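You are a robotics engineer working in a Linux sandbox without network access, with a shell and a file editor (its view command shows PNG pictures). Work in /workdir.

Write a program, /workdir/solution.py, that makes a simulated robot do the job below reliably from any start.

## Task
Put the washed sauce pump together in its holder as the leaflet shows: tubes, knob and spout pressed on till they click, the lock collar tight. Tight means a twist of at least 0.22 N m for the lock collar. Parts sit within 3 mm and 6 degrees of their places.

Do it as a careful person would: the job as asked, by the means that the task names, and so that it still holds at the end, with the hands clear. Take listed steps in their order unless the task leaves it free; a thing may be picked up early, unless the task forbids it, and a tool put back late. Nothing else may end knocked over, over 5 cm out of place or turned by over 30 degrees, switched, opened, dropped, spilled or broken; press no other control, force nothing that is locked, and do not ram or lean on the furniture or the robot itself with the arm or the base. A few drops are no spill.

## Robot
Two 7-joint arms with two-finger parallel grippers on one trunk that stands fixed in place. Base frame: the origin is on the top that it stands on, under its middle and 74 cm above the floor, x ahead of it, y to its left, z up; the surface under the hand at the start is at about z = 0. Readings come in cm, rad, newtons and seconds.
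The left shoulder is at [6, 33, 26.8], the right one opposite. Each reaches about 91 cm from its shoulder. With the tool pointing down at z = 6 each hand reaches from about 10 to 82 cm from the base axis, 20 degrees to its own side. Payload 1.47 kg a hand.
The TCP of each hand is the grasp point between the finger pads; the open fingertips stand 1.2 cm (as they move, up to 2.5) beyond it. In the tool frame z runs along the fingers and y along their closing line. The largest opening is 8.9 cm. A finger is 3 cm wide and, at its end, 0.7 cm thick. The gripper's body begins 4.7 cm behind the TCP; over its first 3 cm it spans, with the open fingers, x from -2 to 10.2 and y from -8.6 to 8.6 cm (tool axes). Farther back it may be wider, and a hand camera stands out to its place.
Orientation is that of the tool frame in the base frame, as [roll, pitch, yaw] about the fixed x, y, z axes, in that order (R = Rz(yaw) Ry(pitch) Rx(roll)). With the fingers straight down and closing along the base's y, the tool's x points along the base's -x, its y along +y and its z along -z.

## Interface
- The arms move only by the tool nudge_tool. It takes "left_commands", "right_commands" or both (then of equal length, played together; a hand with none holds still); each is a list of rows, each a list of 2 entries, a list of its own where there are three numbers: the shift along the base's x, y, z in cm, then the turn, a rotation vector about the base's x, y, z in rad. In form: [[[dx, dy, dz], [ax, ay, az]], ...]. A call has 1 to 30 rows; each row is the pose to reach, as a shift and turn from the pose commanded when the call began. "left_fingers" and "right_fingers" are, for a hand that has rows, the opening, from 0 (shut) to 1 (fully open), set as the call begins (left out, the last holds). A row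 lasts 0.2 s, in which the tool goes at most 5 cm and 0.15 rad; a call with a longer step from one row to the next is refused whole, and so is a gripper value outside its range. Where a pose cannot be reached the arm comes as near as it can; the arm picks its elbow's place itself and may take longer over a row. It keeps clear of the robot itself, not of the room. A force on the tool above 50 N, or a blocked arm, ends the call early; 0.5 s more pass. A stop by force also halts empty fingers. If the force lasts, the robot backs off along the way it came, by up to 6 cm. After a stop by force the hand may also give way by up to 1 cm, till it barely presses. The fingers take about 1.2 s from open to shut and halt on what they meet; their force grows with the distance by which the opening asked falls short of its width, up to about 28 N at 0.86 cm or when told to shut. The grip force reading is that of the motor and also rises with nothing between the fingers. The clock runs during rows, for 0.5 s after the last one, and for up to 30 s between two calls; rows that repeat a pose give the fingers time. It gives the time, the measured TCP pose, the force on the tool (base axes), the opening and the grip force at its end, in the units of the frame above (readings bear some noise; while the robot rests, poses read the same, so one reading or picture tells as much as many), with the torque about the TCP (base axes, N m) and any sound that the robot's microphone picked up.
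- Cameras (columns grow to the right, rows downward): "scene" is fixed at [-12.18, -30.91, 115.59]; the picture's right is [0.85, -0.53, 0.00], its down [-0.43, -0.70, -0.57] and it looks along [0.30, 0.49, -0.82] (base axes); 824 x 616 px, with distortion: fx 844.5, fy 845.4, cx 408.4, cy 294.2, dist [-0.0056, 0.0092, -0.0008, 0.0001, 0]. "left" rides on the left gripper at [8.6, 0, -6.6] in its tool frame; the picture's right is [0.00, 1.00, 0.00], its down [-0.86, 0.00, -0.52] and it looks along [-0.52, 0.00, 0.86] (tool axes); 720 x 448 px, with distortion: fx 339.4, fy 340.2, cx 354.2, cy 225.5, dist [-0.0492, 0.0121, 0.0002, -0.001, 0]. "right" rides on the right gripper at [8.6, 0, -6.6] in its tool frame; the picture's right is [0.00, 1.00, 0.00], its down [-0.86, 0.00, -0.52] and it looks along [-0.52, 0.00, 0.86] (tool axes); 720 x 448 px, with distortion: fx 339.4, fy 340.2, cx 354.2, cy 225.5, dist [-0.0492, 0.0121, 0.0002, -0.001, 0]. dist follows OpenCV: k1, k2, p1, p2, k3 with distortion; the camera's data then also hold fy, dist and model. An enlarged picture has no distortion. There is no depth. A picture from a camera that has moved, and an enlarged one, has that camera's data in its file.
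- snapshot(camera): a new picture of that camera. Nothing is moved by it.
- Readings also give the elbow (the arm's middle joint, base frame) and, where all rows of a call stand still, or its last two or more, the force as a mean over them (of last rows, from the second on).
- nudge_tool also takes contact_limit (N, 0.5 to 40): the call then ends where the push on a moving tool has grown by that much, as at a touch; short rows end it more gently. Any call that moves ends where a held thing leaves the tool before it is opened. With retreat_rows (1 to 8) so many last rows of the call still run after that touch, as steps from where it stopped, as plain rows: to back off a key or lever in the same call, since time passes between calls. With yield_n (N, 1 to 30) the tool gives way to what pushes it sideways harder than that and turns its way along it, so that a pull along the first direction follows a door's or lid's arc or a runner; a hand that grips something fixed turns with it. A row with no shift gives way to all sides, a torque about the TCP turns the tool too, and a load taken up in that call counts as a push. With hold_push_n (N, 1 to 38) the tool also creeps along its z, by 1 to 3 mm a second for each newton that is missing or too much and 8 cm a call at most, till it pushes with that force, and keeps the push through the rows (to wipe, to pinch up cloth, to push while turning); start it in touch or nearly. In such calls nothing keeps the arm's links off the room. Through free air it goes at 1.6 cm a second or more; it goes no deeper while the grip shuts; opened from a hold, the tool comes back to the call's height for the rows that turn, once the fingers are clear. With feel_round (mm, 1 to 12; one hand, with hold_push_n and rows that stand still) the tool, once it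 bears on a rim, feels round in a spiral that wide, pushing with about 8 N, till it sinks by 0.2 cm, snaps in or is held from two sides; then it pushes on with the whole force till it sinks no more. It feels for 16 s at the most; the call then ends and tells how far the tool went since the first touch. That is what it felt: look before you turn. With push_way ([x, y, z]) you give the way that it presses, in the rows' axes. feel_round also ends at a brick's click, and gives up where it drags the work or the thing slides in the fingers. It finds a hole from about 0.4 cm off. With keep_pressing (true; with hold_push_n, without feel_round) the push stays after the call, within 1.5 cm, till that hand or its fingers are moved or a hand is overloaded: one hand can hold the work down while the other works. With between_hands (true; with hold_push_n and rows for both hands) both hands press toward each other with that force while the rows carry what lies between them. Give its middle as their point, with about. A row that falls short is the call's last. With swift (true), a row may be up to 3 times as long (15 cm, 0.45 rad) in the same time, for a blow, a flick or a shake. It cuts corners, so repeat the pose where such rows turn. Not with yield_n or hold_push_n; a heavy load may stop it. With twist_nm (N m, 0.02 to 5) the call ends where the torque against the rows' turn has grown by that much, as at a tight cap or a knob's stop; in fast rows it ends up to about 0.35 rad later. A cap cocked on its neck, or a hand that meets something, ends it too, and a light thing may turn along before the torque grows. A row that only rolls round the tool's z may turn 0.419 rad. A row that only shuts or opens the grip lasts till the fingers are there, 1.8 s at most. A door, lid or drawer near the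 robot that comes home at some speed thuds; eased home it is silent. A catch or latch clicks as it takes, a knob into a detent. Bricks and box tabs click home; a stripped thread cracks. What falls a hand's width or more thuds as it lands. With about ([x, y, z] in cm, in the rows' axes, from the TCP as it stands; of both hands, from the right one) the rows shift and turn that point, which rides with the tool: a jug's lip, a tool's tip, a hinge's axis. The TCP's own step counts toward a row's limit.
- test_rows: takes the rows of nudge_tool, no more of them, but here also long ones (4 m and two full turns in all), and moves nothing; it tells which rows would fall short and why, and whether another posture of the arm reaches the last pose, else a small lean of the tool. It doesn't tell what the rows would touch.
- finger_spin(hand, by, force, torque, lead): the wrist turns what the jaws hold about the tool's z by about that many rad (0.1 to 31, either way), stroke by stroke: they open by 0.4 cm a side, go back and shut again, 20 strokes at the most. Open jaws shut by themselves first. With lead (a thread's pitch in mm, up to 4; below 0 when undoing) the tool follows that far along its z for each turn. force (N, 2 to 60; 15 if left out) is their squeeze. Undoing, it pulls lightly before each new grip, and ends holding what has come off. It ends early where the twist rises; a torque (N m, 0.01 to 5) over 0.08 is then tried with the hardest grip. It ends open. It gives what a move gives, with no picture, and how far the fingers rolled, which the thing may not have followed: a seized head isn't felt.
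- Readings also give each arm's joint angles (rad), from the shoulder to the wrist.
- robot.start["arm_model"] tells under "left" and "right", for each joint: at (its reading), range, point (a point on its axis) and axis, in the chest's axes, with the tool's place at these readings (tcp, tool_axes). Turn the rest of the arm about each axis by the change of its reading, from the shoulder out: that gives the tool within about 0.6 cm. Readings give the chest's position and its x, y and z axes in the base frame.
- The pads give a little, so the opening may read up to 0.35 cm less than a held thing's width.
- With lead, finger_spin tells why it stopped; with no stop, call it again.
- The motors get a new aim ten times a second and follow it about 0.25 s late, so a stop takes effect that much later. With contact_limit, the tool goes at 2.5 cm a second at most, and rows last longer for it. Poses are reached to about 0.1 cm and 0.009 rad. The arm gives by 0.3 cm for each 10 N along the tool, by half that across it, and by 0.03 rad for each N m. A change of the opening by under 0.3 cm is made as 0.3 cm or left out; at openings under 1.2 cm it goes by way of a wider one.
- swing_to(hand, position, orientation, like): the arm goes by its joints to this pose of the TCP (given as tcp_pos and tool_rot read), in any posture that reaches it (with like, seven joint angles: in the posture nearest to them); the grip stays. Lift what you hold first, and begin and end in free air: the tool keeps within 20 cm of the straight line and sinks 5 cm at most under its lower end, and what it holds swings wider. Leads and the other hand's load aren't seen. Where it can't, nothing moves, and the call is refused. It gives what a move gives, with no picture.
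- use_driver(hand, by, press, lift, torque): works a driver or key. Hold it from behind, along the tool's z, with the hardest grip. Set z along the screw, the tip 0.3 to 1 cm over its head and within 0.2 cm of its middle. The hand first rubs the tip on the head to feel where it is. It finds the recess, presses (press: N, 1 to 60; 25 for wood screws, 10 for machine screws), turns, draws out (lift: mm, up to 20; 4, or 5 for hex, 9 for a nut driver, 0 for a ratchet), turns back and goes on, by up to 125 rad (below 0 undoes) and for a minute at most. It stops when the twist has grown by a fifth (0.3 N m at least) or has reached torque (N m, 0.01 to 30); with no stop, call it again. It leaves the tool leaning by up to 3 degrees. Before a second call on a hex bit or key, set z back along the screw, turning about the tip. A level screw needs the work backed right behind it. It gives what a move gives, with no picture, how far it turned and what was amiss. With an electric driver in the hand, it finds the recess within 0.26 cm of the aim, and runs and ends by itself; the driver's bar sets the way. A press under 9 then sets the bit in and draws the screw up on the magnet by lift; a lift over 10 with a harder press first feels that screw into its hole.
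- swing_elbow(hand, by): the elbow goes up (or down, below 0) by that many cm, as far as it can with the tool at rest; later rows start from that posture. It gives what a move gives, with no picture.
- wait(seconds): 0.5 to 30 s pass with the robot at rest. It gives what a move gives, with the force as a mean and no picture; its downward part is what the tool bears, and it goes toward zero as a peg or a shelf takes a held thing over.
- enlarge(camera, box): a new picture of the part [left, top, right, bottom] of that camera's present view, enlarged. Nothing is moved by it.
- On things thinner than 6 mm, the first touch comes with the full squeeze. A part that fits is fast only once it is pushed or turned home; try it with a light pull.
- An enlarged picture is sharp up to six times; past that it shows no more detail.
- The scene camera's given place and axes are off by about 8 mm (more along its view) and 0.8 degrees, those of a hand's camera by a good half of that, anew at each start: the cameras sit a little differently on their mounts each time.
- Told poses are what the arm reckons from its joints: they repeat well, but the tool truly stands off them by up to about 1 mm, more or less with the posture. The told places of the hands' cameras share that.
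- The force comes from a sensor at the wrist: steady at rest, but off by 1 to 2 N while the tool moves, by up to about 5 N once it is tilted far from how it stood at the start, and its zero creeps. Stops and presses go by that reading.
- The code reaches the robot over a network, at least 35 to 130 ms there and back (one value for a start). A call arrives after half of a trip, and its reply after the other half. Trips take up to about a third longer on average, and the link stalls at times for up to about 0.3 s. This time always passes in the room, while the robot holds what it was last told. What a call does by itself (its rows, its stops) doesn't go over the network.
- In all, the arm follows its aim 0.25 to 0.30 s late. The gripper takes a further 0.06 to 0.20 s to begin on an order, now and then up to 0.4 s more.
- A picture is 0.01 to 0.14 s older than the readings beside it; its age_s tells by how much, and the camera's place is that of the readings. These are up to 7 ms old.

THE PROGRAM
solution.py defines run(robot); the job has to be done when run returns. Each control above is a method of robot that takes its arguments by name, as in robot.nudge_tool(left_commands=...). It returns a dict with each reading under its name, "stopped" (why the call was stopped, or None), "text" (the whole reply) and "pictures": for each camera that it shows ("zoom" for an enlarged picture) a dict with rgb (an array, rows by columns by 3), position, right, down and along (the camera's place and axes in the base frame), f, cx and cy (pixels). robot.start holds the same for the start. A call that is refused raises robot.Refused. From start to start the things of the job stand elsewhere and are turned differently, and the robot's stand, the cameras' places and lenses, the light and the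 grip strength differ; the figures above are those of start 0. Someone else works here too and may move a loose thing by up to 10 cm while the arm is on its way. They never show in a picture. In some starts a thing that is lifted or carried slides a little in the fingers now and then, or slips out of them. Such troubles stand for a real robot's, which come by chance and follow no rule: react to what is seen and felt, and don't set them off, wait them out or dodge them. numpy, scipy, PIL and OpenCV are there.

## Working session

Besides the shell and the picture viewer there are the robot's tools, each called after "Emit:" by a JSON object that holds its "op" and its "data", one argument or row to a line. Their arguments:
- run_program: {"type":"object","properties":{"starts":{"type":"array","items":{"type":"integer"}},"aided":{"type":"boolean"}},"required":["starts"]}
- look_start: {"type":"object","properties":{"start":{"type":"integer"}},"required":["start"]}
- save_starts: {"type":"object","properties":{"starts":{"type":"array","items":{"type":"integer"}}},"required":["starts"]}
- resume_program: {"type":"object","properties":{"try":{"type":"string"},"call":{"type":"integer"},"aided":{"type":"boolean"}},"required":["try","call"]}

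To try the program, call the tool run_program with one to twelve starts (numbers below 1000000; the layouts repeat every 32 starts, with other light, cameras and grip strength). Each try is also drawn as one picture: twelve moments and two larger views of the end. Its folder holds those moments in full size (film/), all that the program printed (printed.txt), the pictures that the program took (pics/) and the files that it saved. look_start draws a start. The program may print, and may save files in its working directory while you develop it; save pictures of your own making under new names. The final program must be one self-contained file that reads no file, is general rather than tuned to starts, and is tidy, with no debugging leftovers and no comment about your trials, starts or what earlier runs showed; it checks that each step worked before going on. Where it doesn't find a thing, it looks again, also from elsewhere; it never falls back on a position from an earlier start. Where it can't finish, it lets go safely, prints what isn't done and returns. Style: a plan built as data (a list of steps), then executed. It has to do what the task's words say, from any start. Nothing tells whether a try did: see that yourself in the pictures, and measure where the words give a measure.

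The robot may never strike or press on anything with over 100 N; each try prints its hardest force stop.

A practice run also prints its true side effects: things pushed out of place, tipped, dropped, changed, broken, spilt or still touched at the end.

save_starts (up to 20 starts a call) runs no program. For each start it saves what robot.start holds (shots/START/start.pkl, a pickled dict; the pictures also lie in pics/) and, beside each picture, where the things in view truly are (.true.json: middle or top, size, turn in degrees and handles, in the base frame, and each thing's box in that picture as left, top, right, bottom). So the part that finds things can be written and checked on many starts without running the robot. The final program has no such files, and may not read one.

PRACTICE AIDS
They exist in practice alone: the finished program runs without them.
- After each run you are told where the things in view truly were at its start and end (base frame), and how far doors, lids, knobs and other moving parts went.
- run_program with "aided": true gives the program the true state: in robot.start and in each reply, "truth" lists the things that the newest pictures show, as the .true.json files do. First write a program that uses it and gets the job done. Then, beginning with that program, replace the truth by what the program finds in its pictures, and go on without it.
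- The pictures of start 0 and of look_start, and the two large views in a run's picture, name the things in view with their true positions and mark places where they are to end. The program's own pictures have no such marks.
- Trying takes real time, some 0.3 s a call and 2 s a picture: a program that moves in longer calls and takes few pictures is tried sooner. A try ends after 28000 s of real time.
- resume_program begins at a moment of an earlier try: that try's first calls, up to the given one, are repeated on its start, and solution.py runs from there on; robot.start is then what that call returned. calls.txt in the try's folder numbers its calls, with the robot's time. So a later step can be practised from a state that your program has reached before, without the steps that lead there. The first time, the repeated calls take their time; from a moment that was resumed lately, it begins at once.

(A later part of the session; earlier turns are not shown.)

Emit:
{"op": "run_program", "data": {
  "starts": [150,151,152,153,154,155,156,157,158,159],
  "aided": true
}}

```text
start 150: the program ran to its end; ended at 62 s after 53 calls; force stops 0; side effects: none; picture: runs/017_start150/film.png
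truly, at the start (base frame, cm): valve ball middle [32.0, 12.4, 0.7], turned 20.0 degrees; valve ball middle [29.0, 23.2, 1.5], turned -62.0 degrees; return spring middle [15.2, 21.2, 1.2], turned -95.0 degrees; plunger middle [38.1, -8.4, 5.0], turned -111.0 degrees; pump cover middle [23.0, -10.7, 0.4], turned 177.0 degrees; portion ring middle [33.3, 6.4, 0.6], turned 88.0 degrees; portion ring middle [41.9, 5.5, 0.6], turned 3.0 degrees; pump barrel middle [32.5, 38.1, 2.1], turned -32.0 degrees; outlet tube middle [39.5, 22.5, 6.8], turned -90.0 degrees; lock collar middle [5.1, 20.0, 0.9], turned -58.0 degrees; red knob middle [12.2, 7.2, 1.5], turned 146.0 degrees; swivel spout middle [9.3, -2.3, 1.6], turned 91.0 degrees; sauce pump leaflet middle [55.2, 6.9, 13.3], turned -92.0 degrees; valve foot middle [25.0, 6.5, 2.3], turned -90.0 degrees; grey wash jet middle [40.0, -36.5, 1.8], turned -90.0 degrees; brass rinse nozzle middle [35.0, -36.5, 1.8], turned -90.0 degrees
truly, at the end (base frame, cm): valve ball middle [32.0, 12.4, 0.7], turned 20.0 degrees; valve ball middle [29.0, 23.2, 1.5], turned -62.0 degrees; plunger middle [38.1, -8.4, 5.0], turned -111.0 degrees; pump cover middle [23.0, -10.7, 0.4], turned 177.0 degrees; portion ring middle [33.3, 6.4, 0.6], turned 88.0 degrees; portion ring middle [41.9, 5.5, 0.6], turned 3.0 degrees; pump barrel middle [32.5, 38.1, 2.1], turned -32.0 degrees; outlet tube middle [39.5, 22.5, 6.8], turned -90.0 degrees; red knob middle [12.2, 7.2, 1.5], turned 146.0 degrees; swivel spout middle [9.3, -2.3, 1.6], turned 91.0 degrees; grey wash jet middle [40.0, -36.5, 1.8], turned -90.0 degrees; brass rinse nozzle middle [35.0, -36.5, 1.8], turned -90.0 degrees; grey wash jet middle [30.0, -36.5, 1.8], turned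 -90.0 degrees; brass rinse nozzle middle [40.0, -41.5, 1.8], turned -90.0 degrees; brass rinse nozzle middle [25.0, -36.5, 1.8], turned -90.0 degrees; grey wash jet middle [35.0, -41.5, 1.8], turned -90.0 degrees

start 151: the program ran to its end; ended at 52 s after 49 calls; force stops 0; side effects: none; picture: runs/017_start151/film.png
truly, at the start (base frame, cm): valve ball middle [10.9, 50.9, 0.7], turned 155.0 degrees; valve ball middle [38.6, 33.7, 0.7], turned -30.0 degrees; return spring middle [29.1, 64.8, 2.3], turned -77.0 degrees; plunger middle [26.3, 19.2, 5.0], turned 93.0 degrees; pump cover middle [22.0, 51.1, 1.1], turned -91.0 degrees; portion ring middle [28.6, 41.2, 0.6], turned 171.0 degrees; portion ring middle [16.6, 24.6, 0.6], turned 141.0 degrees; pump barrel middle [34.5, 39.0, 2.0], turned -111.0 degrees; outlet tube middle [44.5, 47.5, 6.8], turned -90.0 degrees; lock collar middle [19.0, 40.4, 0.9], turned 6.0 degrees; red knob middle [34.8, 14.4, 1.5], turned 141.0 degrees; swivel spout middle [31.2, 3.2, 1.6], turned 138.0 degrees; sauce pump leaflet middle [59.4, 18.2, 13.3], turned -87.0 degrees; grey wash jet middle [45.0, -11.5, 1.8], turned -90.0 degrees; brass rinse nozzle middle [40.0, -11.5, 1.8], turned -90.0 degrees; grey wash jet middle [35.0, -11.5, 1.8], turned -90.0 degrees
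truly, at the end (base frame, cm): valve ball middle [38.6, 33.7, 0.7], turned -30.0 degrees; return spring middle [29.1, 64.8, 2.3], turned -77.0 degrees; plunger middle [26.3, 19.2, 5.0], turned 93.0 degrees; pump cover middle [22.0, 51.1, 1.1], turned -91.0 degrees; portion ring middle [28.6, 41.2, 0.6], turned 171.0 degrees; portion ring middle [16.6, 24.6, 0.6], turned 141.0 degrees; pump barrel middle [34.5, 39.0, 2.0], turned -111.0 degrees; outlet tube middle [44.5, 47.5, 6.8], turned -90.0 degrees; lock collar middle [19.0, 40.4, 0.9], turned 6.0 degrees; red knob middle [34.8, 14.4, 1.5], turned 141.0 degrees; swivel spout middle [31.2, 3.2, 1.6], turned 138.0 degrees; sauce pump leaflet middle [59.4, 18.2, 13.3], turned -87.0 degrees; grey wash jet middle [45.0, -11.5, 1.8], turned -90.0 degrees; brass rinse nozzle middle [40.0, -11.5, 1.8], turned -90.0 degrees; grey wash jet middle [35.0, -11.5, 1.8], turned -90.0 degrees; brass rinse nozzle middle [45.0, -16.5, 1.8], turned -90.0 degrees

start 152: the program ran to its end; ended at 48 s after 46 calls; force stops 0; side effects: none; picture: runs/017_start152/film.png
truly, at the start (base frame, cm): valve ball middle [43.7, 34.9, 0.7], turned -91.0 degrees; valve ball middle [38.8, 19.9, 1.5], turned 12.0 degrees; return spring middle [24.2, 34.1, 2.3], turned 11.0 degrees; plunger middle [34.5, -10.2, 5.0], turned 71.0 degrees; pump cover middle [14.6, 10.1, 0.4], turned 63.0 degrees; portion ring middle [44.3, 9.7, 0.6], turned 166.0 degrees; portion ring middle [46.0, -16.8, 0.6], turned 7.0 degrees; pump barrel middle [42.2, 3.2, 2.8], turned -80.0 degrees; outlet tube middle [44.5, 17.5, 6.8], turned -90.0 degrees; lock collar middle [33.1, -17.1, 0.9], turned 86.0 degrees; red knob middle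 [38.8, -27.2, 1.5], turned -17.0 degrees; swivel spout middle [17.0, -6.5, 1.6], turned 54.0 degrees; sauce pump leaflet middle [59.6, 1.0, 13.3], turned -89.0 degrees; valve foot middle [30.0, 1.5, 2.3], turned -90.0 degrees; grey wash jet middle [45.0, -41.5, 1.8], turned -90.0 degrees; brass rinse nozzle middle [40.0, -41.5, 1.8], turned -90.0 degrees
truly, at the end (base frame, cm): valve ball middle [43.7, 34.9, 0.7], turned -91.0 degrees; valve ball middle [38.8, 19.9, 1.5], turned 12.0 degrees; return spring middle [24.2, 34.1, 2.3], turned 11.0 degrees; plunger middle [34.5, -10.2, 5.0], turned 71.0 degrees; pump cover middle [14.6, 10.1, 0.4], turned 63.0 degrees; portion ring middle [44.3, 9.7, 0.6], turned 166.0 degrees; portion ring middle [46.0, -16.8, 0.6], turned 7.0 degrees; pump barrel middle [42.2, 3.2, 2.8], turned -80.0 degrees; outlet tube middle [44.5, 17.5, 6.8], turned -90.0 degrees; lock collar middle [33.1, -17.1, 0.9], turned 86.0 degrees; red knob middle [38.8, -27.2, 1.5], turned -17.0 degrees; sauce pump leaflet middle [59.6, 1.0, 13.3], turned -89.0 degrees; brass rinse nozzle middle [40.0, -41.5, 1.8], turned -90.0 degrees; valve foot middle [30.0, 1.5, 2.3], turned -90.0 degrees; grey wash jet middle [45.0, -41.5, 1.8], turned -90.0 degrees; grey wash jet middle [35.0, -41.5, 1.8], turned -90.0 degrees

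start 153: the program ran to its end; ended at 50 s after 49 calls; force stops 0; side effects: none; picture: runs/017_start153/film.png
truly, at the start (base frame, cm): valve ball middle [52.9, 28.3, 0.7], turned 35.0 degrees; valve ball middle [29.8, 25.4, 1.5], turned 9.0 degrees; return spring middle [43.0, 2.8, 2.6], turned -124.0 degrees; plunger middle [39.6, 10.4, 4.3], turned 60.0 degrees; pump cover middle [33.8, -14.1, 0.4], turned 13.0 degrees; portion ring middle [16.9, -1.7, 0.6], turned -132.0 degrees; portion ring middle [44.6, -10.9, 0.6], turned -6.0 degrees; pump barrel middle [37.5, 10.0, 2.0], turned 74.0 degrees; outlet tube middle [44.5, 17.5, 6.8], turned -90.0 degrees; lock collar middle [20.7, -20.3, 0.9], turned -130.0 degrees; red knob middle [20.1, -10.9, 1.5], turned 130.0 degrees; swivel spout middle [16.6, 4.5, 1.6], turned -174.0 degrees; valve foot middle [30.0, 1.5, 2.3], turned -90.0 degrees; sauce pump leaflet middle [61.2, 1.4, 13.3], turned -91.0 degrees; brass rinse nozzle middle [40.0, -41.5, 1.8], turned -90.0 degrees; grey wash jet middle [35.0, -41.5, 1.8], turned -90.0 degrees
truly, at the end (base frame, cm): valve ball middle [52.9, 28.3, 0.7], turned 35.0 degrees; valve ball middle [29.8, 25.4, 1.5], turned 9.0 degrees; return spring middle [43.0, 2.8, 2.6], turned -124.0 degrees; plunger middle [39.6, 10.4, 4.3], turned 60.0 degrees; pump cover middle [33.8, -14.1, 0.4], turned 13.0 degrees; portion ring middle [16.9, -1.7, 0.6], turned -132.0 degrees; portion ring middle [44.6, -10.9, 0.6], turned -6.0 degrees; pump barrel middle [37.5, 10.0, 2.0], turned 74.0 degrees; outlet tube middle [44.5, 17.5, 6.8], turned -90.0 degrees; lock collar middle [20.7, -20.3, 0.9], turned -130.0 degrees; red knob middle [20.1,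 -10.9, 1.5], turned 130.0 degrees; swivel spout middle [16.6, 4.5, 1.6], turned -174.0 degrees; sauce pump leaflet middle [61.2, 1.4, 13.3], turned -91.0 degrees; brass rinse nozzle middle [40.0, -41.5, 1.8], turned -90.0 degrees; valve foot middle [30.0, 1.5, 2.3], turned -90.0 degrees; grey wash jet middle [45.0, -41.5, 1.8], turned -90.0 degrees

start 154: the program ran to its end; ended at 46 s after 46 calls; force stops 0; side effects: none; picture: runs/017_start154/film.png
truly, at the start (base frame, cm): valve ball middle [29.9, 18.3, 1.5], turned -77.0 degrees; valve ball middle [39.9, 22.4, 1.5], turned -44.0 degrees; return spring middle [33.9, 22.8, 3.1], turned 101.0 degrees; plunger middle [12.9, -3.0, 5.0], turned -61.0 degrees; pump cover middle [41.7, 7.8, 1.3], turned -169.0 degrees; portion ring middle [22.6, 7.9, 0.6], turned -57.0 degrees; portion ring middle [24.8, -18.2, 0.6], turned -82.0 degrees; pump barrel middle [15.4, 12.2, 2.1], turned -155.0 degrees; outlet tube middle [44.5, 17.5, 6.8], turned -90.0 degrees; lock collar middle [23.8, -29.1, 0.9], turned -77.0 degrees; red knob middle [35.1, -24.5, 1.5], turned -17.0 degrees; swivel spout middle [34.5, -15.2, 1.6], turned -70.0 degrees; valve foot middle [30.0, 1.5, 2.3], turned -90.0 degrees; sauce pump leaflet middle [61.4, 1.5, 13.3], turned -90.0 degrees; grey wash jet middle [45.0, -41.5, 1.8], turned -90.0 degrees; brass rinse nozzle middle [40.0, -41.5, 1.8], turned -90.0 degrees
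truly, at the end (base frame, cm): valve ball middle [29.9, 18.3, 1.5], turned -77.0 degrees; valve ball middle [39.9, 22.4, 1.5], turned -44.0 degrees; return spring middle [33.9, 22.8, 3.1], turned 101.0 degrees; plunger middle [12.9, -3.0, 5.0], turned -61.0 degrees; pump cover middle [41.7, 7.8, 1.3], turned -169.0 degrees; portion ring middle [22.6, 7.9, 0.6], turned -57.0 degrees; portion ring middle [24.8, -18.2, 0.6], turned -82.0 degrees; pump barrel middle [15.4, 12.2, 2.1], turned -155.0 degrees; outlet tube middle [44.5, 17.5, 6.8], turned -90.0 degrees; lock collar middle [23.8, -29.1, 0.9], turned -77.0 degrees; red knob middle [35.1, -24.5, 1.5], turned -17.0 degrees; swivel spout middle [34.5, -15.2, 1.6], turned -70.0 degrees; sauce pump leaflet middle [61.4, 1.5, 13.3], turned -90.0 degrees; valve foot middle [30.0, 1.5, 2.3], turned -90.0 degrees; brass rinse nozzle middle [40.0, -41.5, 1.8], turned -90.0 degrees; grey wash jet middle [45.0, -41.5, 1.8], turned -90.0 degrees

start 155: the program ran to its end; ended at 47 s after 44 calls; force stops 0; side effects: none; picture: runs/017_start155/film.png
truly, at the start (base frame, cm): valve ball middle [26.6, 49.7, 1.5], turned -173.0 degrees; valve ball middle [37.9, 50.5, 1.5], turned -45.0 degrees; return spring middle [27.4, 64.8, 2.3], turned 33.0 degrees; plunger middle [30.8, 51.3, 5.8], turned -107.0 degrees; pump cover middle [29.1, 15.3, 0.4], turned -66.0 degrees; portion ring middle [27.7, 4.4, 0.6], turned -23.0 degrees; pump barrel middle [15.0, 45.8, 2.1], turned -135.0 degrees; outlet tube middle [44.5, 47.5, 6.8], turned -90.0 degrees; lock collar middle [43.7, 14.9, 0.9], turned -164.0 degrees; red knob middle [18.3, 16.4, 1.5], turned 104.0 degrees; swivel spout middle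 [34.2, -0.6, 1.6], turned -179.0 degrees; grey wash jet middle [45.0, -11.5, 1.8], turned -90.0 degrees; brass rinse nozzle middle [40.0, -11.5, 1.8], turned -90.0 degrees; sauce pump leaflet middle [59.7, 32.7, 13.3], turned -92.0 degrees; brass rinse nozzle middle [45.0, -16.5, 1.8], turned -90.0 degrees; grey wash jet middle [35.0, -11.5, 1.8], turned -90.0 degrees
truly, at the end (base frame, cm): valve ball middle [26.6, 49.7, 1.5], turned -173.0 degrees; valve ball middle [37.9, 50.5, 1.5], turned -45.0 degrees; return spring middle [27.4, 64.8, 2.3], turned 33.0 degrees; plunger middle [30.8, 51.3, 5.8], turned -107.0 degrees; pump cover middle [29.1, 15.3, 0.4], turned -66.0 degrees; portion ring middle [27.7, 4.4, 0.6], turned -23.0 degrees; pump barrel middle [15.0, 45.8, 2.1], turned -135.0 degrees; outlet tube middle [44.5, 47.5, 6.8], turned -90.0 degrees; lock collar middle [43.7, 14.9, 0.9], turned -164.0 degrees; red knob middle [18.3, 16.4, 1.5], turned 104.0 degrees; swivel spout middle [34.2, -0.6, 1.6], turned -179.0 degrees; grey wash jet middle [45.0, -11.5, 1.8], turned -90.0 degrees; brass rinse nozzle middle [40.0, -11.5, 1.8], turned -90.0 degrees; grey wash jet middle [35.0, -11.5, 1.8], turned -90.0 degrees; brass rinse nozzle middle [45.0, -16.5, 1.8], turned -90.0 degrees; grey wash jet middle [40.0, -16.5, 1.8], turned -90.0 degrees

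start 156: the program ran to its end; ended at 52 s after 49 calls; force stops 0; side effects: none; picture: runs/017_start156/film.png
truly, at the start (base frame, cm): valve ball middle [37.8, 2.8, 0.7], turned -73.0 degrees; valve ball middle [36.4, 18.2, 1.5], turned 89.0 degrees; return spring middle [22.1, 34.1, 2.3], turned -28.0 degrees; plunger middle [31.2, -10.2, 5.0], turned 176.0 degrees; pump cover middle [15.9, 6.0, 0.4], turned -43.0 degrees; portion ring middle [19.3, -12.0, 0.6], turned 18.0 degrees; portion ring middle [48.0, 10.1, 0.6], turned 159.0 degrees; pump barrel middle [17.4, 20.5, 2.1], turned 96.0 degrees; outlet tube middle [44.5, 17.5, 6.8], turned -90.0 degrees; lock collar middle [47.4, -19.1, 0.9], turned 7.0 degrees; red knob middle [33.7, -32.6, 1.5], turned -129.0 degrees; swivel spout middle [40.7, -11.1, 1.6], turned -180.0 degrees; sauce pump leaflet middle [61.4, 1.5, 13.3], turned -90.0 degrees; valve foot middle [30.0, 1.5, 2.3], turned -90.0 degrees; brass rinse nozzle middle [40.0, -41.5, 1.8], turned -90.0 degrees; grey wash jet middle [45.0, -41.5, 1.8], turned -90.0 degrees
truly, at the end (base frame, cm): valve ball middle [37.8, 2.8, 0.7], turned -73.0 degrees; valve ball middle [36.4, 18.2, 1.5], turned 89.0 degrees; return spring middle [22.1, 34.1, 2.3], turned -28.0 degrees; plunger middle [31.2, -10.2, 5.0], turned 176.0 degrees; portion ring middle [48.0, 10.1, 0.6], turned 159.0 degrees; pump barrel middle [17.4, 20.5, 2.1], turned 96.0 degrees; outlet tube middle [44.5, 17.5, 6.8], turned -90.0 degrees; lock collar middle [47.4, -19.1, 0.9], turned 7.0 degrees; red knob middle [33.7, -32.6, 1.5], turned -129.0 degrees; swivel spout middle [40.7, -11.1, 1.6], turned -180.0 degrees; sauce pump leaflet middle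 [61.4, 1.5, 13.3], turned -90.0 degrees; valve foot middle [30.0, 1.5, 2.3], turned -90.0 degrees; brass rinse nozzle middle [40.0, -41.5, 1.8], turned -90.0 degrees; grey wash jet middle [45.0, -41.5, 1.8], turned -90.0 degrees; grey wash jet middle [35.0, -41.5, 1.8], turned -90.0 degrees; brass rinse nozzle middle [30.0, -41.5, 1.8], turned -90.0 degrees

start 157: the program ran to its end; ended at 46 s after 49 calls; force stops 0; side effects: none; picture: runs/017_start157/film.png
truly, at the start (base frame, cm): valve ball middle [18.9, 40.3, 0.7], turned 34.0 degrees; valve ball middle [39.1, 52.5, 1.5], turned -60.0 degrees; return spring middle [47.5, 39.2, 2.3], turned 26.0 degrees; plunger middle [33.8, 51.0, 5.8], turned -72.0 degrees; pump cover middle [34.6, 15.5, 1.6], turned 128.0 degrees; portion ring middle [34.0, 14.5, 0.6], turned -77.0 degrees; portion ring middle [25.7, 6.6, 0.6], turned 6.0 degrees; pump barrel middle [17.4, 56.1, 2.0], turned -121.0 degrees; outlet tube middle [44.5, 47.5, 6.8], turned -90.0 degrees; lock collar middle [46.7, 30.8, 0.9], turned -96.0 degrees; red knob middle [10.0, 12.2, 1.5], turned 151.0 degrees; swivel spout middle [33.0, 40.3, 1.6], turned 4.0 degrees; brass rinse nozzle middle [40.0, -11.5, 1.8], turned -90.0 degrees; grey wash jet middle [35.0, -11.5, 1.8], turned -90.0 degrees; grey wash jet middle [45.0, -11.5, 1.8], turned -90.0 degrees; brass rinse nozzle middle [30.0, -11.5, 1.8], turned -90.0 degrees
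truly, at the end (base frame, cm): valve ball middle [18.9, 40.3, 0.7], turned 34.0 degrees; valve ball middle [39.1, 52.5, 1.5], turned -60.0 degrees; return spring middle [47.5, 39.2, 2.3], turned 26.0 degrees; plunger middle [33.8, 51.0, 5.8], turned -72.0 degrees; pump cover middle [34.6, 15.5, 1.6], turned 128.0 degrees; portion ring middle [34.0, 14.5, 0.6], turned -77.0 degrees; portion ring middle [25.7, 6.6, 0.6], turned 6.0 degrees; pump barrel middle [17.4, 56.1, 2.0], turned -121.0 degrees; outlet tube middle [44.5, 47.5, 6.8], turned -90.0 degrees; lock collar middle [46.7, 30.8, 0.9], turned -96.0 degrees; red knob middle [10.0, 12.2, 1.5], turned 151.0 degrees; swivel spout middle [33.0, 40.3, 1.6], turned 4.0 degrees; grey wash jet middle [45.0, -11.5, 1.8], turned -90.0 degrees; brass rinse nozzle middle [40.0, -11.5, 1.8], turned -90.0 degrees; grey wash jet middle [35.0, -11.5, 1.8], turned -90.0 degrees; brass rinse nozzle middle [45.0, -16.5, 1.8], turned -90.0 degrees

start 158: the program ran to its end; ended at 48 s after 49 calls; force stops 0; side effects: none; picture: runs/017_start158/film.png
truly, at the start (base frame, cm): valve ball middle [31.5, 20.4, 1.5], turned 144.0 degrees; valve ball middle [28.4, 16.7, 1.5], turned 80.0 degrees; return spring middle [30.9, 28.1, 3.1], turned -98.0 degrees; plunger middle [24.1, 14.7, 5.8], turned -100.0 degrees; pump cover middle [16.2, 7.1, 0.4], turned 14.0 degrees; portion ring middle [38.2, 3.1, 0.6], turned 52.0 degrees; pump barrel middle [24.2, 25.8, 2.8], turned 69.0 degrees; outlet tube middle [44.5, 17.5, 6.8], turned -90.0 degrees; lock collar middle [18.0, -9.6, 0.9], turned 95.0 degrees; red knob middle [39.0, -22.8, 1.5], turned -139.0 degrees; swivel spout middle [41.0,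 -9.1, 1.6], turned -142.0 degrees; sauce pump leaflet middle [60.3, 1.7, 13.3], turned -90.0 degrees; valve foot middle [30.0, 1.5, 2.3], turned -90.0 degrees; grey wash jet middle [45.0, -41.5, 1.8], turned -90.0 degrees; brass rinse nozzle middle [40.0, -41.5, 1.8], turned -90.0 degrees; grey wash jet middle [35.0, -41.5, 1.8], turned -90.0 degrees
truly, at the end (base frame, cm): pump cover middle [16.2, 7.1, 0.4], turned 14.0 degrees; portion ring middle [38.2, 3.1, 0.6], turned 52.0 degrees; portion ring middle [13.7, -21.2, 0.6], turned -173.0 degrees; outlet tube middle [44.5, 17.5, 6.8], turned -90.0 degrees; red knob middle [39.0, -22.8, 1.5], turned -139.0 degrees; swivel spout middle [41.0, -9.1, 1.6], turned -142.0 degrees; sauce pump leaflet middle [60.3, 1.7, 13.3], turned -90.0 degrees; brass rinse nozzle middle [40.0, -41.5, 1.8], turned -90.0 degrees; valve foot middle [30.0, 1.5, 2.3], turned -90.0 degrees; grey wash jet middle [45.0, -41.5, 1.8], turned -90.0 degrees; grey wash jet middle [35.0, -41.5, 1.8], turned -90.0 degrees; brass rinse nozzle middle [30.0, -41.5, 1.8], turned -90.0 degrees; wide wash arm middle [23.5, -70.5, 1.2], turned -90.0 degrees; blue drive jet middle [25.0, -41.5, 1.8], turned -90.0 degrees; grey wash jet middle [40.0, -46.5, 1.8], turned -90.0 degrees; brass rinse nozzle middle [45.0, -46.5, 1.8], turned -90.0 degrees

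start 159: the program ran to its end; ended at 50 s after 49 calls; force stops 0; side effects: none; picture: runs/017_start159/film.png
truly, at the start (base frame, cm): valve ball middle [38.5, 9.4, 0.7], turned -4.0 degrees; valve ball middle [49.6, -4.4, 0.7], turned 1.0 degrees; return spring middle [41.6, 26.0, 3.1], turned -127.0 degrees; plunger middle [40.3, 7.2, 2.4], turned -157.0 degrees; pump cover middle [42.1, 0.8, 1.6], turned -85.0 degrees; portion ring middle [11.4, 1.2, 0.6], turned 91.0 degrees; portion ring middle [41.2, -14.8, 0.6], turned 101.0 degrees; pump barrel middle [29.4, 23.1, 2.9], turned -114.0 degrees; outlet tube middle [44.5, 17.5, 6.8], turned -90.0 degrees; lock collar middle [14.8, -6.5, 0.9], turned -162.0 degrees; red knob middle [22.6, 8.3, 1.5], turned -147.0 degrees; swivel spout middle [31.5, -10.9, 1.6], turned -28.0 degrees; brass rinse nozzle middle [40.0, -41.5, 1.8], turned -90.0 degrees; grey wash jet middle [45.0, -41.5, 1.8], turned -90.0 degrees; grey wash jet middle [35.0, -41.5, 1.8], turned -90.0 degrees; brass rinse nozzle middle [30.0, -41.5, 1.8], turned -90.0 degrees
truly, at the end (base frame, cm): valve ball middle [38.5, 9.4, 0.7], turned -4.0 degrees; valve ball middle [49.6, -4.4, 0.7], turned 1.0 degrees; return spring middle [41.6, 26.0, 3.1], turned -127.0 degrees; plunger middle [40.3, 7.2, 2.4], turned -157.0 degrees; pump cover middle [42.1, 0.8, 1.6], turned -85.0 degrees; portion ring middle [41.2, -14.8, 0.6], turned 101.0 degrees; pump barrel middle [29.4, 23.1, 2.9], turned -114.0 degrees; outlet tube middle [44.5, 17.5, 6.8], turned -90.0 degrees; swivel spout middle [31.5, -10.9, 1.6], turned -28.0 degrees; sauce pump leaflet middle [61.4, 1.5, 13.3], turned -90.0 degrees; brass rinse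 nozzle middle [40.0, -41.5, 1.8], turned -90.0 degrees; valve foot middle [30.0, 1.5, 2.3], turned -90.0 degrees; grey wash jet middle [45.0, -41.5, 1.8], turned -90.0 degrees; grey wash jet middle [35.0, -41.5, 1.8], turned -90.0 degrees; brass rinse nozzle middle [30.0, -41.5, 1.8], turned -90.0 degrees; wide wash arm middle [23.5, -70.5, 1.2], turned -90.0 degrees
```

```bash
cd /workdir; ls; ls src dev runs; wc -l src/*.py dev/*.py
```

```text
dev
pics
runs
shots
solution.py
src
start0
dev:
armfit.py
ba0.pkl
ba0.py
base0.py
collect.py
e1.py
e2.py
e3.py
e4.py
e5.py
lib.py
m0.png
m1.png
m2.png
meas.py
meas2.py
mech.py
montage.py
plantest.py
proto.py
res1.py
truthscene.py

runs:
003_start1
004_start0
005_start0
006_start0
007_start0
008_start0
009_start0
010_start26
010_start30
010_start5
011_start0
012_start0
013_start32
013_start64
013_start96
014_start64
015_start128
015_start129
015_start130
015_start131
015_start132
015_start133
015_start134
015_start135
015_start136
015_start137
015_start138
016_start139
016_start140
016_start141
016_start142
016_start143
016_start144
016_start145
016_start146
016_start147
016_start148
016_start149
017_start150
017_start151
017_start152
017_start153
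017_start154
017_start155
017_start156
017_start157
017_start158
017_start159

src:
a_geometry.py
b_shapes.py
c_arm.py
f_handling.py
  105 src/a_geometry.py
  238 src/b_shapes.py
  318 src/c_arm.py
  242 src/f_handling.py
   23 dev/armfit.py
   49 dev/ba0.py
   92 dev/base0.py
   14 dev/collect.py
   22 dev/e1.py
   23 dev/e2.py
   17 dev/e3.py
   10 dev/e4.py
   15 dev/e5.py
    5 dev/lib.py
   38 dev/meas.py
   26 dev/meas2.py
   81 dev/mech.py
   14 dev/montage.py
   23 dev/plantest.py
   29 dev/proto.py
   14 dev/res1.py
   84 dev/truthscene.py
 1482 total
```

```bash
cd /workdir; cat src/a_geometry.py src/b_shapes.py
```

```text
"""Puts the sauce pump together in its holder.

The job is the list PLAN at the end of the file.  Things are found by fitting their known
shapes to the hand cameras' pictures, grasps and ways are checked against a height map of
what was found, and every step is checked before the next one begins.
Lengths are in cm, angles in rad, forces in N; poses are 4 x 4 matrices in the base frame.
"""
import itertools
from dataclasses import dataclass, field

import cv2
import numpy as np
from scipy.spatial import cKDTree
from scipy.spatial.transform import Rotation

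cv2.setNumThreads(1)
UP = np.array([0.0, 0.0, 1.0])


class Trouble(Exception):
    """A try at something did not work."""


# ---------------------------------------------------------------- poses

def unit(v):
    v = np.asarray(v)
    return v / (np.linalg.norm(v, axis=-1, keepdims=True) + 1e-9)


def rotation(vector):
    return Rotation.from_rotvec(vector).as_matrix()


def turn_between(A, B):
    """The rotation vector that takes the orientation of A to that of B."""
    return Rotation.from_matrix(B[..., :3, :3] @ np.swapaxes(A[..., :3, :3], -1, -2)).as_rotvec()


def pose(position=(0, 0, 0), axes=np.eye(3)):
    position, axes = np.asarray(position, float), np.asarray(axes, float)
    T = np.zeros(np.broadcast_shapes(position.shape[:-1], axes.shape[:-2]) + (4, 4))
    T[..., :3, :3], T[..., :3, 3], T[..., 3, 3] = axes, position, 1
    return T


def inverse(T):
    return np.linalg.inv(T)


def apply(T, points):
    """Points (m, 3) under one pose or under a stack of poses."""
    return points @ np.swapaxes(T[..., :3, :3], -1, -2) + T[..., None, :3, 3]


def shifted(T, shift):
    return pose(T[..., :3, 3] + shift, T[..., :3, :3])


def turned(T, vector, about):
    """The pose turned by a rotation vector about a point."""
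    R = rotation(vector)
    return pose(about + (R @ (T[..., :3, 3] - about)[..., None])[..., 0], R @ T[..., :3, :3])


def spin(angle):
    return rotation(np.multiply.outer(angle, UP))


def downward(yaw):
    """Tool axes with the fingers straight down and the camera toward the azimuth yaw."""
    return spin(yaw) @ np.diag([1.0, -1.0, -1.0])


def wrap(angle):
    return (angle + np.pi) % (2 * np.pi) - np.pi


def azimuth(v):
    return np.arctan2(v[..., 1], v[..., 0])


def lean(T):
    """The angle between a pose's z axis and the vertical."""
    return np.arccos(np.clip(T[..., 2, 2], -1, 1))


def tipping(a, b):
    """The shortest rotation vector from the direction a to the direction b."""
    return unit(np.cross(a, b) + [1e-7, 0, 0]) * np.arccos(np.clip(np.sum(a * b, -1, keepdims=True), -1, 1))


def steps(a, b, spacing):
    return np.linspace(a, b, 1 + max(1, int(np.ceil(np.linalg.norm(np.subtract(b, a)) / spacing))))


def middles(a, b, spacing):
    marks = steps(a, b, spacing)
    return (marks[1:] + marks[:-1]) / 2


def circle(radius, spacing):
    """Unit vectors round z, as many as put points of that radius `spacing` apart."""
    angle = middles(0, 2 * np.pi, min(spacing / max(radius, 1e-3), 0.4))
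    return np.c_[np.cos(angle), np.sin(angle), 0 * angle]


# ---------------------------------------------------------------- shapes

EDGE_SPACING = 0.3


class Lathe:
    """A body of revolution round z, given as rows of (z, outer radius, bore radius)."""

    def __init__(self, rows, colour=None, frame=pose()):
        self.z, self.outer, self.bore = np.array(rows, float).T
        self.z = self.z + 1e-6 * np.arange(len(rows))
        self.colour, self.frame = colour, frame
        reach = self.outer.max()
        self.low, self.high = np.array([-reach, -reach, self.z[0]]), np.array([reach, reach, self.z[-1]])
        loop = np.r_[np.c_[self.outer, self.z], np.c_[self.bore, self.z][::-1]]
        self.loop = loop[np.linalg.norm(loop - np.roll(loop, 1, 0), axis=1) > 1e-3]

    def depth(self, p):
        """Positive inside the body."""
        r, z = np.hypot(p[..., 0], p[..., 1]), p[..., 2]
        bore = np.interp(z, self.z, self.bore)
        return np.minimum.reduce([np.interp(z, self.z, self.outer) - r, np.where(bore > 0, r - bore, 1),
                                  z - self.z[0], self.z[-1] - z])

    def skin(self, spacing):
        """Points of the surface and their normals."""
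        found = []
        for a, b in zip(self.loop, np.roll(self.loop, -1, 0)):
            dr, dz = unit(b - a)
            for r, z in steps(a, b, spacing) if a[0] + b[0] > 0 else ():
                out = circle(r, spacing)
                found.append(np.stack([r * out + z * UP, dz * out - dr * UP], 1))
        return np.concatenate(found)

    def creases(self):
        """Points of the sharp edges: place, tangent and the normals of the two faces."""
        found = []
        for a, (r, z), b in zip(np.roll(self.loop, 1, 0), self.loop, np.roll(self.loop, -1, 0)):
            before, after = unit([r, z] - a), unit(b - [r, z])
            if r > 0 and before @ after < 0.85 and before[0] * after[1] > before[1] * after[0]:
                out = circle(r, EDGE_SPACING)
                found.append(np.stack([r * out + z * UP, np.cross(UP, out), before[1] * out - before[0] * UP,
                                       after[1] * out - after[0] * UP], 1))
        return found

    def limbs(self):
        """Points of the axis where the wall is a cylinder: place, axis and signed radius."""
        return [(*z * UP, *UP, side * r) for r, r1, z0, z1 in zip(self.outer, self.outer[1:], self.z, self.z[1:])
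                if r == r1 and z1 - z0 > 0.5 for z in middles(z0, z1, EDGE_SPACING) for side in (-1, 1)]


class Ball(Lathe):
    def __init__(self, radius, colour):
        angle = np.linspace(0, np.pi, 13)
        super().__init__(np.c_[radius * (1 - np.cos(angle)), radius * np.sin(angle).round(6), 0 * angle], colour)
        self.radius = radius

    def limbs(self):
        return [(*self.radius * UP, *way, self.radius) for way in circle(self.radius, EDGE_SPACING / 2)]


class Block:
    """A box between two corners, with round holes (x, radius) along z."""

    def __init__(self, low, high, colour=None, frame=pose(), holes=()):
        self.low, self.high = np.minimum(low, high).astype(float), np.maximum(low, high).astype(float)
        self.colour, self.frame, self.holes = colour, frame, holes

    def depth(self, p):
        walls = [np.hypot(p[..., 0] - x, p[..., 1]) - r for x, r in self.holes]
        return np.minimum.reduce([np.minimum(p - self.low, self.high - p).min(-1)] + walls)

    def skin(self, spacing):
        found = []
        for k, (side, corner) in itertools.product(range(3), ((-1, self.low), (1, self.high))):
            marks = [[corner[k]] if j == k else steps(self.low[j], self.high[j], spacing) for j in range(3)]
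            p = np.stack(np.meshgrid(*marks), -1).reshape(-1, 3)
            found.append(np.stack([p, 0 * p + side * np.eye(3)[k]], 1)[self.depth(p) > -1e-6])
        return np.concatenate(found)

    def creases(self):
        found, axes, ends = [], np.eye(3), {-1: self.low, 1: self.high}
        for (i, j, k), a, b in itertools.product(((0, 1, 2), (1, 2, 0), (2, 0, 1)), ends, ends):
            along = middles(self.low[k], self.high[k], max(1.5 * EDGE_SPACING, np.ptp([self.low[k], self.high[k]]) / 40))
            p = ends[a][i] * axes[i] + ends[b][j] * axes[j] + np.outer(along, axes[k])
            found.append(np.stack(np.broadcast_arrays(p, axes[k], a * axes[i], b * axes[j]), 1))
        for (x, r), side in itertools.product(self.holes, ends):
            out = circle(r, EDGE_SPACING)
            p = r * out + [x, 0, ends[side][2]]
            found.append(np.stack(np.broadcast_arrays(p, np.cross(UP, out), -out, side * UP), 1))
        return found

    def limbs(self):
        return []


class Shape:
    """A rigid thing made of solids."""

    def __init__(self, *solids):
        self.solids, self.skins = solids, {}
        creases, limbs = [np.zeros((0, 4, 3))], [np.zeros((0, 7))]
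        for solid in solids:
            R, p = solid.frame[:3, :3], solid.frame[:3, 3]
            creases += [crease @ R.T + np.outer([1, 0, 0, 0], p) for crease in solid.creases()]
            limb = np.reshape(solid.limbs(), (-1, 7))
            limbs.append(np.c_[limb[:, :3] @ R.T + p, limb[:, 3:6] @ R.T, limb[:, 6]])
        self.creases, self.limbs = np.concatenate(creases), np.concatenate(limbs)
        self.middle = (self.skin(1.0).min(0) + self.skin(1.0).max(0)) / 2
        self.reach = np.linalg.norm(self.skin(1.0) - self.middle, axis=1).max()

    def skin(self, spacing):
        """Points of the surface."""
        if spacing not in self.skins:
            self.skins[spacing] = np.concatenate([apply(s.frame, s.skin(spacing)[:, 0]) for s in self.solids])
        return self.skins[spacing]

    def depth(self, p):
        return np.max([s.depth(apply(inverse(s.frame), p)) for s in self.solids], 0)

    def outline(self, eye, every=1):
        """Edge points as seen from eyes (n, 3): places, tangents and whether they face the eye."""
        crease, limb = self.creases[::every], self.limbs[::every]
        faces = [eye @ crease[:, k].T - np.sum(crease[:, 0] * crease[:, k], 1) for k in (2, 3)]
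        sight = unit(eye[:, None] - limb[:, :3])
        across = unit(np.cross(limb[:, 3:6], sight))
        rim = limb[:, :3] + limb[:, 6:] * across
        places = np.concatenate([np.broadcast_to(crease[:, 0], (len(eye), len(crease), 3)), rim], 1)
        tangents = np.concatenate([np.broadcast_to(crease[:, 1], (len(eye), len(crease), 3)),
                                   np.cross(sight, across)], 1)
        return places, tangents, np.c_[np.maximum(*faces) > 0, np.ones(rim.shape[:2], bool)]

    def hides(self, points, eye):
        """Which points have this shape between themselves and the eye."""
        hidden = np.zeros(len(points), bool)
        for solid in self.solids:
            p, e = np.split(apply(inverse(solid.frame), np.r_[points, [eye]]), [-1])
            ray = e - p + 1e-9
            a, b = (solid.low - p) / ray, (solid.high - p) / ray
            enter, leave = np.minimum(a, b).max(1).clip(0), np.maximum(a, b).min(1).clip(None, 1)
            hit = np.flatnonzero((leave > enter) & ~hidden)
            along = np.linspace(enter[hit], leave[hit], 26)[1:-1, :, None]
            hidden[hit] = solid.depth(p[hit] + along * ray[hit]).max(0, initial=0) > 0.025
        return hidden


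def post(x, y, rows, colour=None):
    return Lathe(rows, colour, pose((x, y, 0)))


def rod(start, end, radius, colour=None):
    way = np.subtract(end, start)
    return Lathe([(0, radius, 0), (np.linalg.norm(way), radius, 0)], colour,
                 pose(start, rotation(tipping(UP, unit(way)))))


# A part's frame lies in the middle of its lower end, with z up as it is built in.  The
# station's frame lies on the table under the foot's middle, with y toward the rack.
BIG, SMALL = (0.0, 2.0), (0.0, -3.0)
TUBE_PEG = (14.5, 16.0, 0.8)
LEAFLET_FACE = pose(axes=rotation([0, np.radians(20), 0]))
SHAPES = {
    "ball": Shape(Ball(0.65, "red")),
    "barrel": Shape(Lathe([(0, 1.8, 1.5), (7.6, 1.8, 1.5), (7.6, 2.2, 1.5), (7.9, 2.2, 1.5), (7.9, 1.8, 1.5),
                           (9.9, 1.8, 1.5)], "steel")),
    "tube": Shape(Lathe([(0, 1.4, 1.15), (1.5, 1.4, 1.15), (2.0, 0.8, 0.6), (7.6, 0.8, 0.6), (7.6, 1.2, 0.6),
                         (7.9, 1.2, 0.6), (7.9, 0.8, 0.6), (12, 0.8, 0.6)], "steel")),
    "spring": Shape(Lathe([(0, 1.25, 1.05), (4.5, 1.25, 1.05)], "coil")),
    "plunger": Shape(Lathe([(0, 1.44, 0), (1, 1.44, 0)], "yellow"),
                     Lathe([(1, 0.5, 0), (9.85, 0.5, 0), (10, 0.35, 0)], "steel")),
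    "cover": Shape(Block((-6, -2.8, 0), (6, 2.8, 0.8), "black", holes=((-2, 1.88), (3, 0.88)))),
    "collar": Shape(Lathe([(0, 2.3, 1.85), (1.3, 2.3, 1.85), (1.3, 2.3, 0.58), (1.7, 2.3, 0.58)], "steel")),
    "ring": Shape(Lathe([(0, 1.3, 0.56), (1.2, 1.3, 0.56)], "green")),
    "knob": Shape(Lathe([(0, 1.1, 0.5), (1.5, 1.1, 0.5), (1.5, 1.9, 0), (2.4, 1.9, 0), (2.7, 1.3, 0),
                         (2.9, 0, 0)], "red")),
    "spout": Shape(Lathe([(0, 1.4, 0.85), (1.5, 1.4, 0.85), (1.5, 1.4, 0), (2.75, 1.4, 0), (3.1, 1.05, 0)], "black"),
                   rod((1.4, 0, 2.2), (5.7, 0, 2.2), 0.45, "steel"), rod((5.7, 0, 2.2), (6.7, 0, 1.1), 0.45, "steel")),
    "foot": Shape(Block((-2.5, -5, 0.4), (2.5, 5, 2.6)),
                  post(*BIG, [(2.6, 1.42, 0.8), (3.98, 1.42, 0.8), (4.1, 1.3, 0.8)]),
                  post(*SMALL, [(2.6, 1.1, 0.83), (3.98, 1.1, 0.83), (4.1, 0.97, 0.83)])),
    "station": Shape(Block((-3.7, -6.5, 0), (3.7, 6.5, 0.4), "blue"), Block((-3, -5.5, 0.4), (3, 5.5, 1.8), "blue"),
                     Block((-8, 12.6, 0), (17, 27.4, 0.8), "blue"),
                     post(7, 16, [(0.8, 1.9, 1.55), (2.0, 1.9, 1.55)], "blue"),
                     post(15, 24, [(0.8, 1.2, 0), (2.3, 1.2, 0)], "blue"),
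                     post(7, 24, [(0.8, 0.7, 0), (2.3, 0.7, 0)], "blue"),
                     post(*TUBE_PEG[:2], [(0.8, 1.1, 0), (2.3, 1.1, 0)], "blue"),
                     Block((9.8, 3.7, 0), (16.2, 4.7, 1.2)), Block((9.8, -4.7, 0), (16.2, -3.7, 1.2)),
                     Block((12.3, -3.7, 0), (13.7, 3.7, 0.3))),
    "leaflet": Shape(Block((0, -21, 0), (0.1, 21, 28.2), frame=LEAFLET_FACE),
                     Block((0, -21, 0), (0.1, 21, 28.2), frame=pose((19.3, 0, 0), LEAFLET_FACE[:3, :3].T))),
    "mast": Shape(Lathe([(0, 5, 0), (9, 5, 0)]), Block((-10, -2.7, 9), (8.2, 2.7, 11.5))),
}


@dataclass(eq=False)
class Thing:
    """Something on the table: its kind and its pose."""
    kind: str
    T: np.ndarray

    @property
    def shape(self):
        return SHAPES[self.kind]

    @property
    def middle(self):
        return apply(self.T, self.shape.middle[None])[0]

    def points(self, spacing):
        return apply(self.T, self.shape.skin(spacing))


class Relief:
    """The heights of things as seen from above."""
    CELL, LOW, SIZE = 0.1, np.array([-16.0, -64.0]), (1024, 1536)

    def __init__(self, things):
        points = np.concatenate([thing.points(0.14) for thing in things] + [np.zeros((1, 3))])
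        self.maps = {0: np.zeros(self.SIZE, np.float32)}
        np.maximum.at(self.maps[0], self.cells(points, self.CELL, self.SIZE), points[:, 2].astype(np.float32))

    def cells(self, points, cell, size):
        return tuple(((points[..., k] - self.LOW[k]) / cell).astype(int).clip(0, size[k] - 1) for k in (0, 1))

    def top(self, points, radius):
        """The greatest height within about that radius of the points."""
        pool = 2 ** max(0, int(np.log2(radius / self.CELL / 2.5)))
        if radius not in self.maps:
            coarse = cv2.dilate(self.maps[0], np.ones((pool, pool)), anchor=(0, 0))[::pool, ::pool]
            width = 1 + 2 * round(radius / self.CELL / pool)
            self.maps[radius] = cv2.dilate(coarse, cv2.getStructuringElement(cv2.MORPH_ELLIPSE, (width, width)))
        return self.maps[radius][self.cells(points, self.CELL * pool, self.maps[radius].shape)]

    def gap(self, points, radius):
        """The least height of each set of points (..., m, 3) over what lies within the radius."""
        return (points[..., 2] - self.top(points, radius)).min(-1)
```

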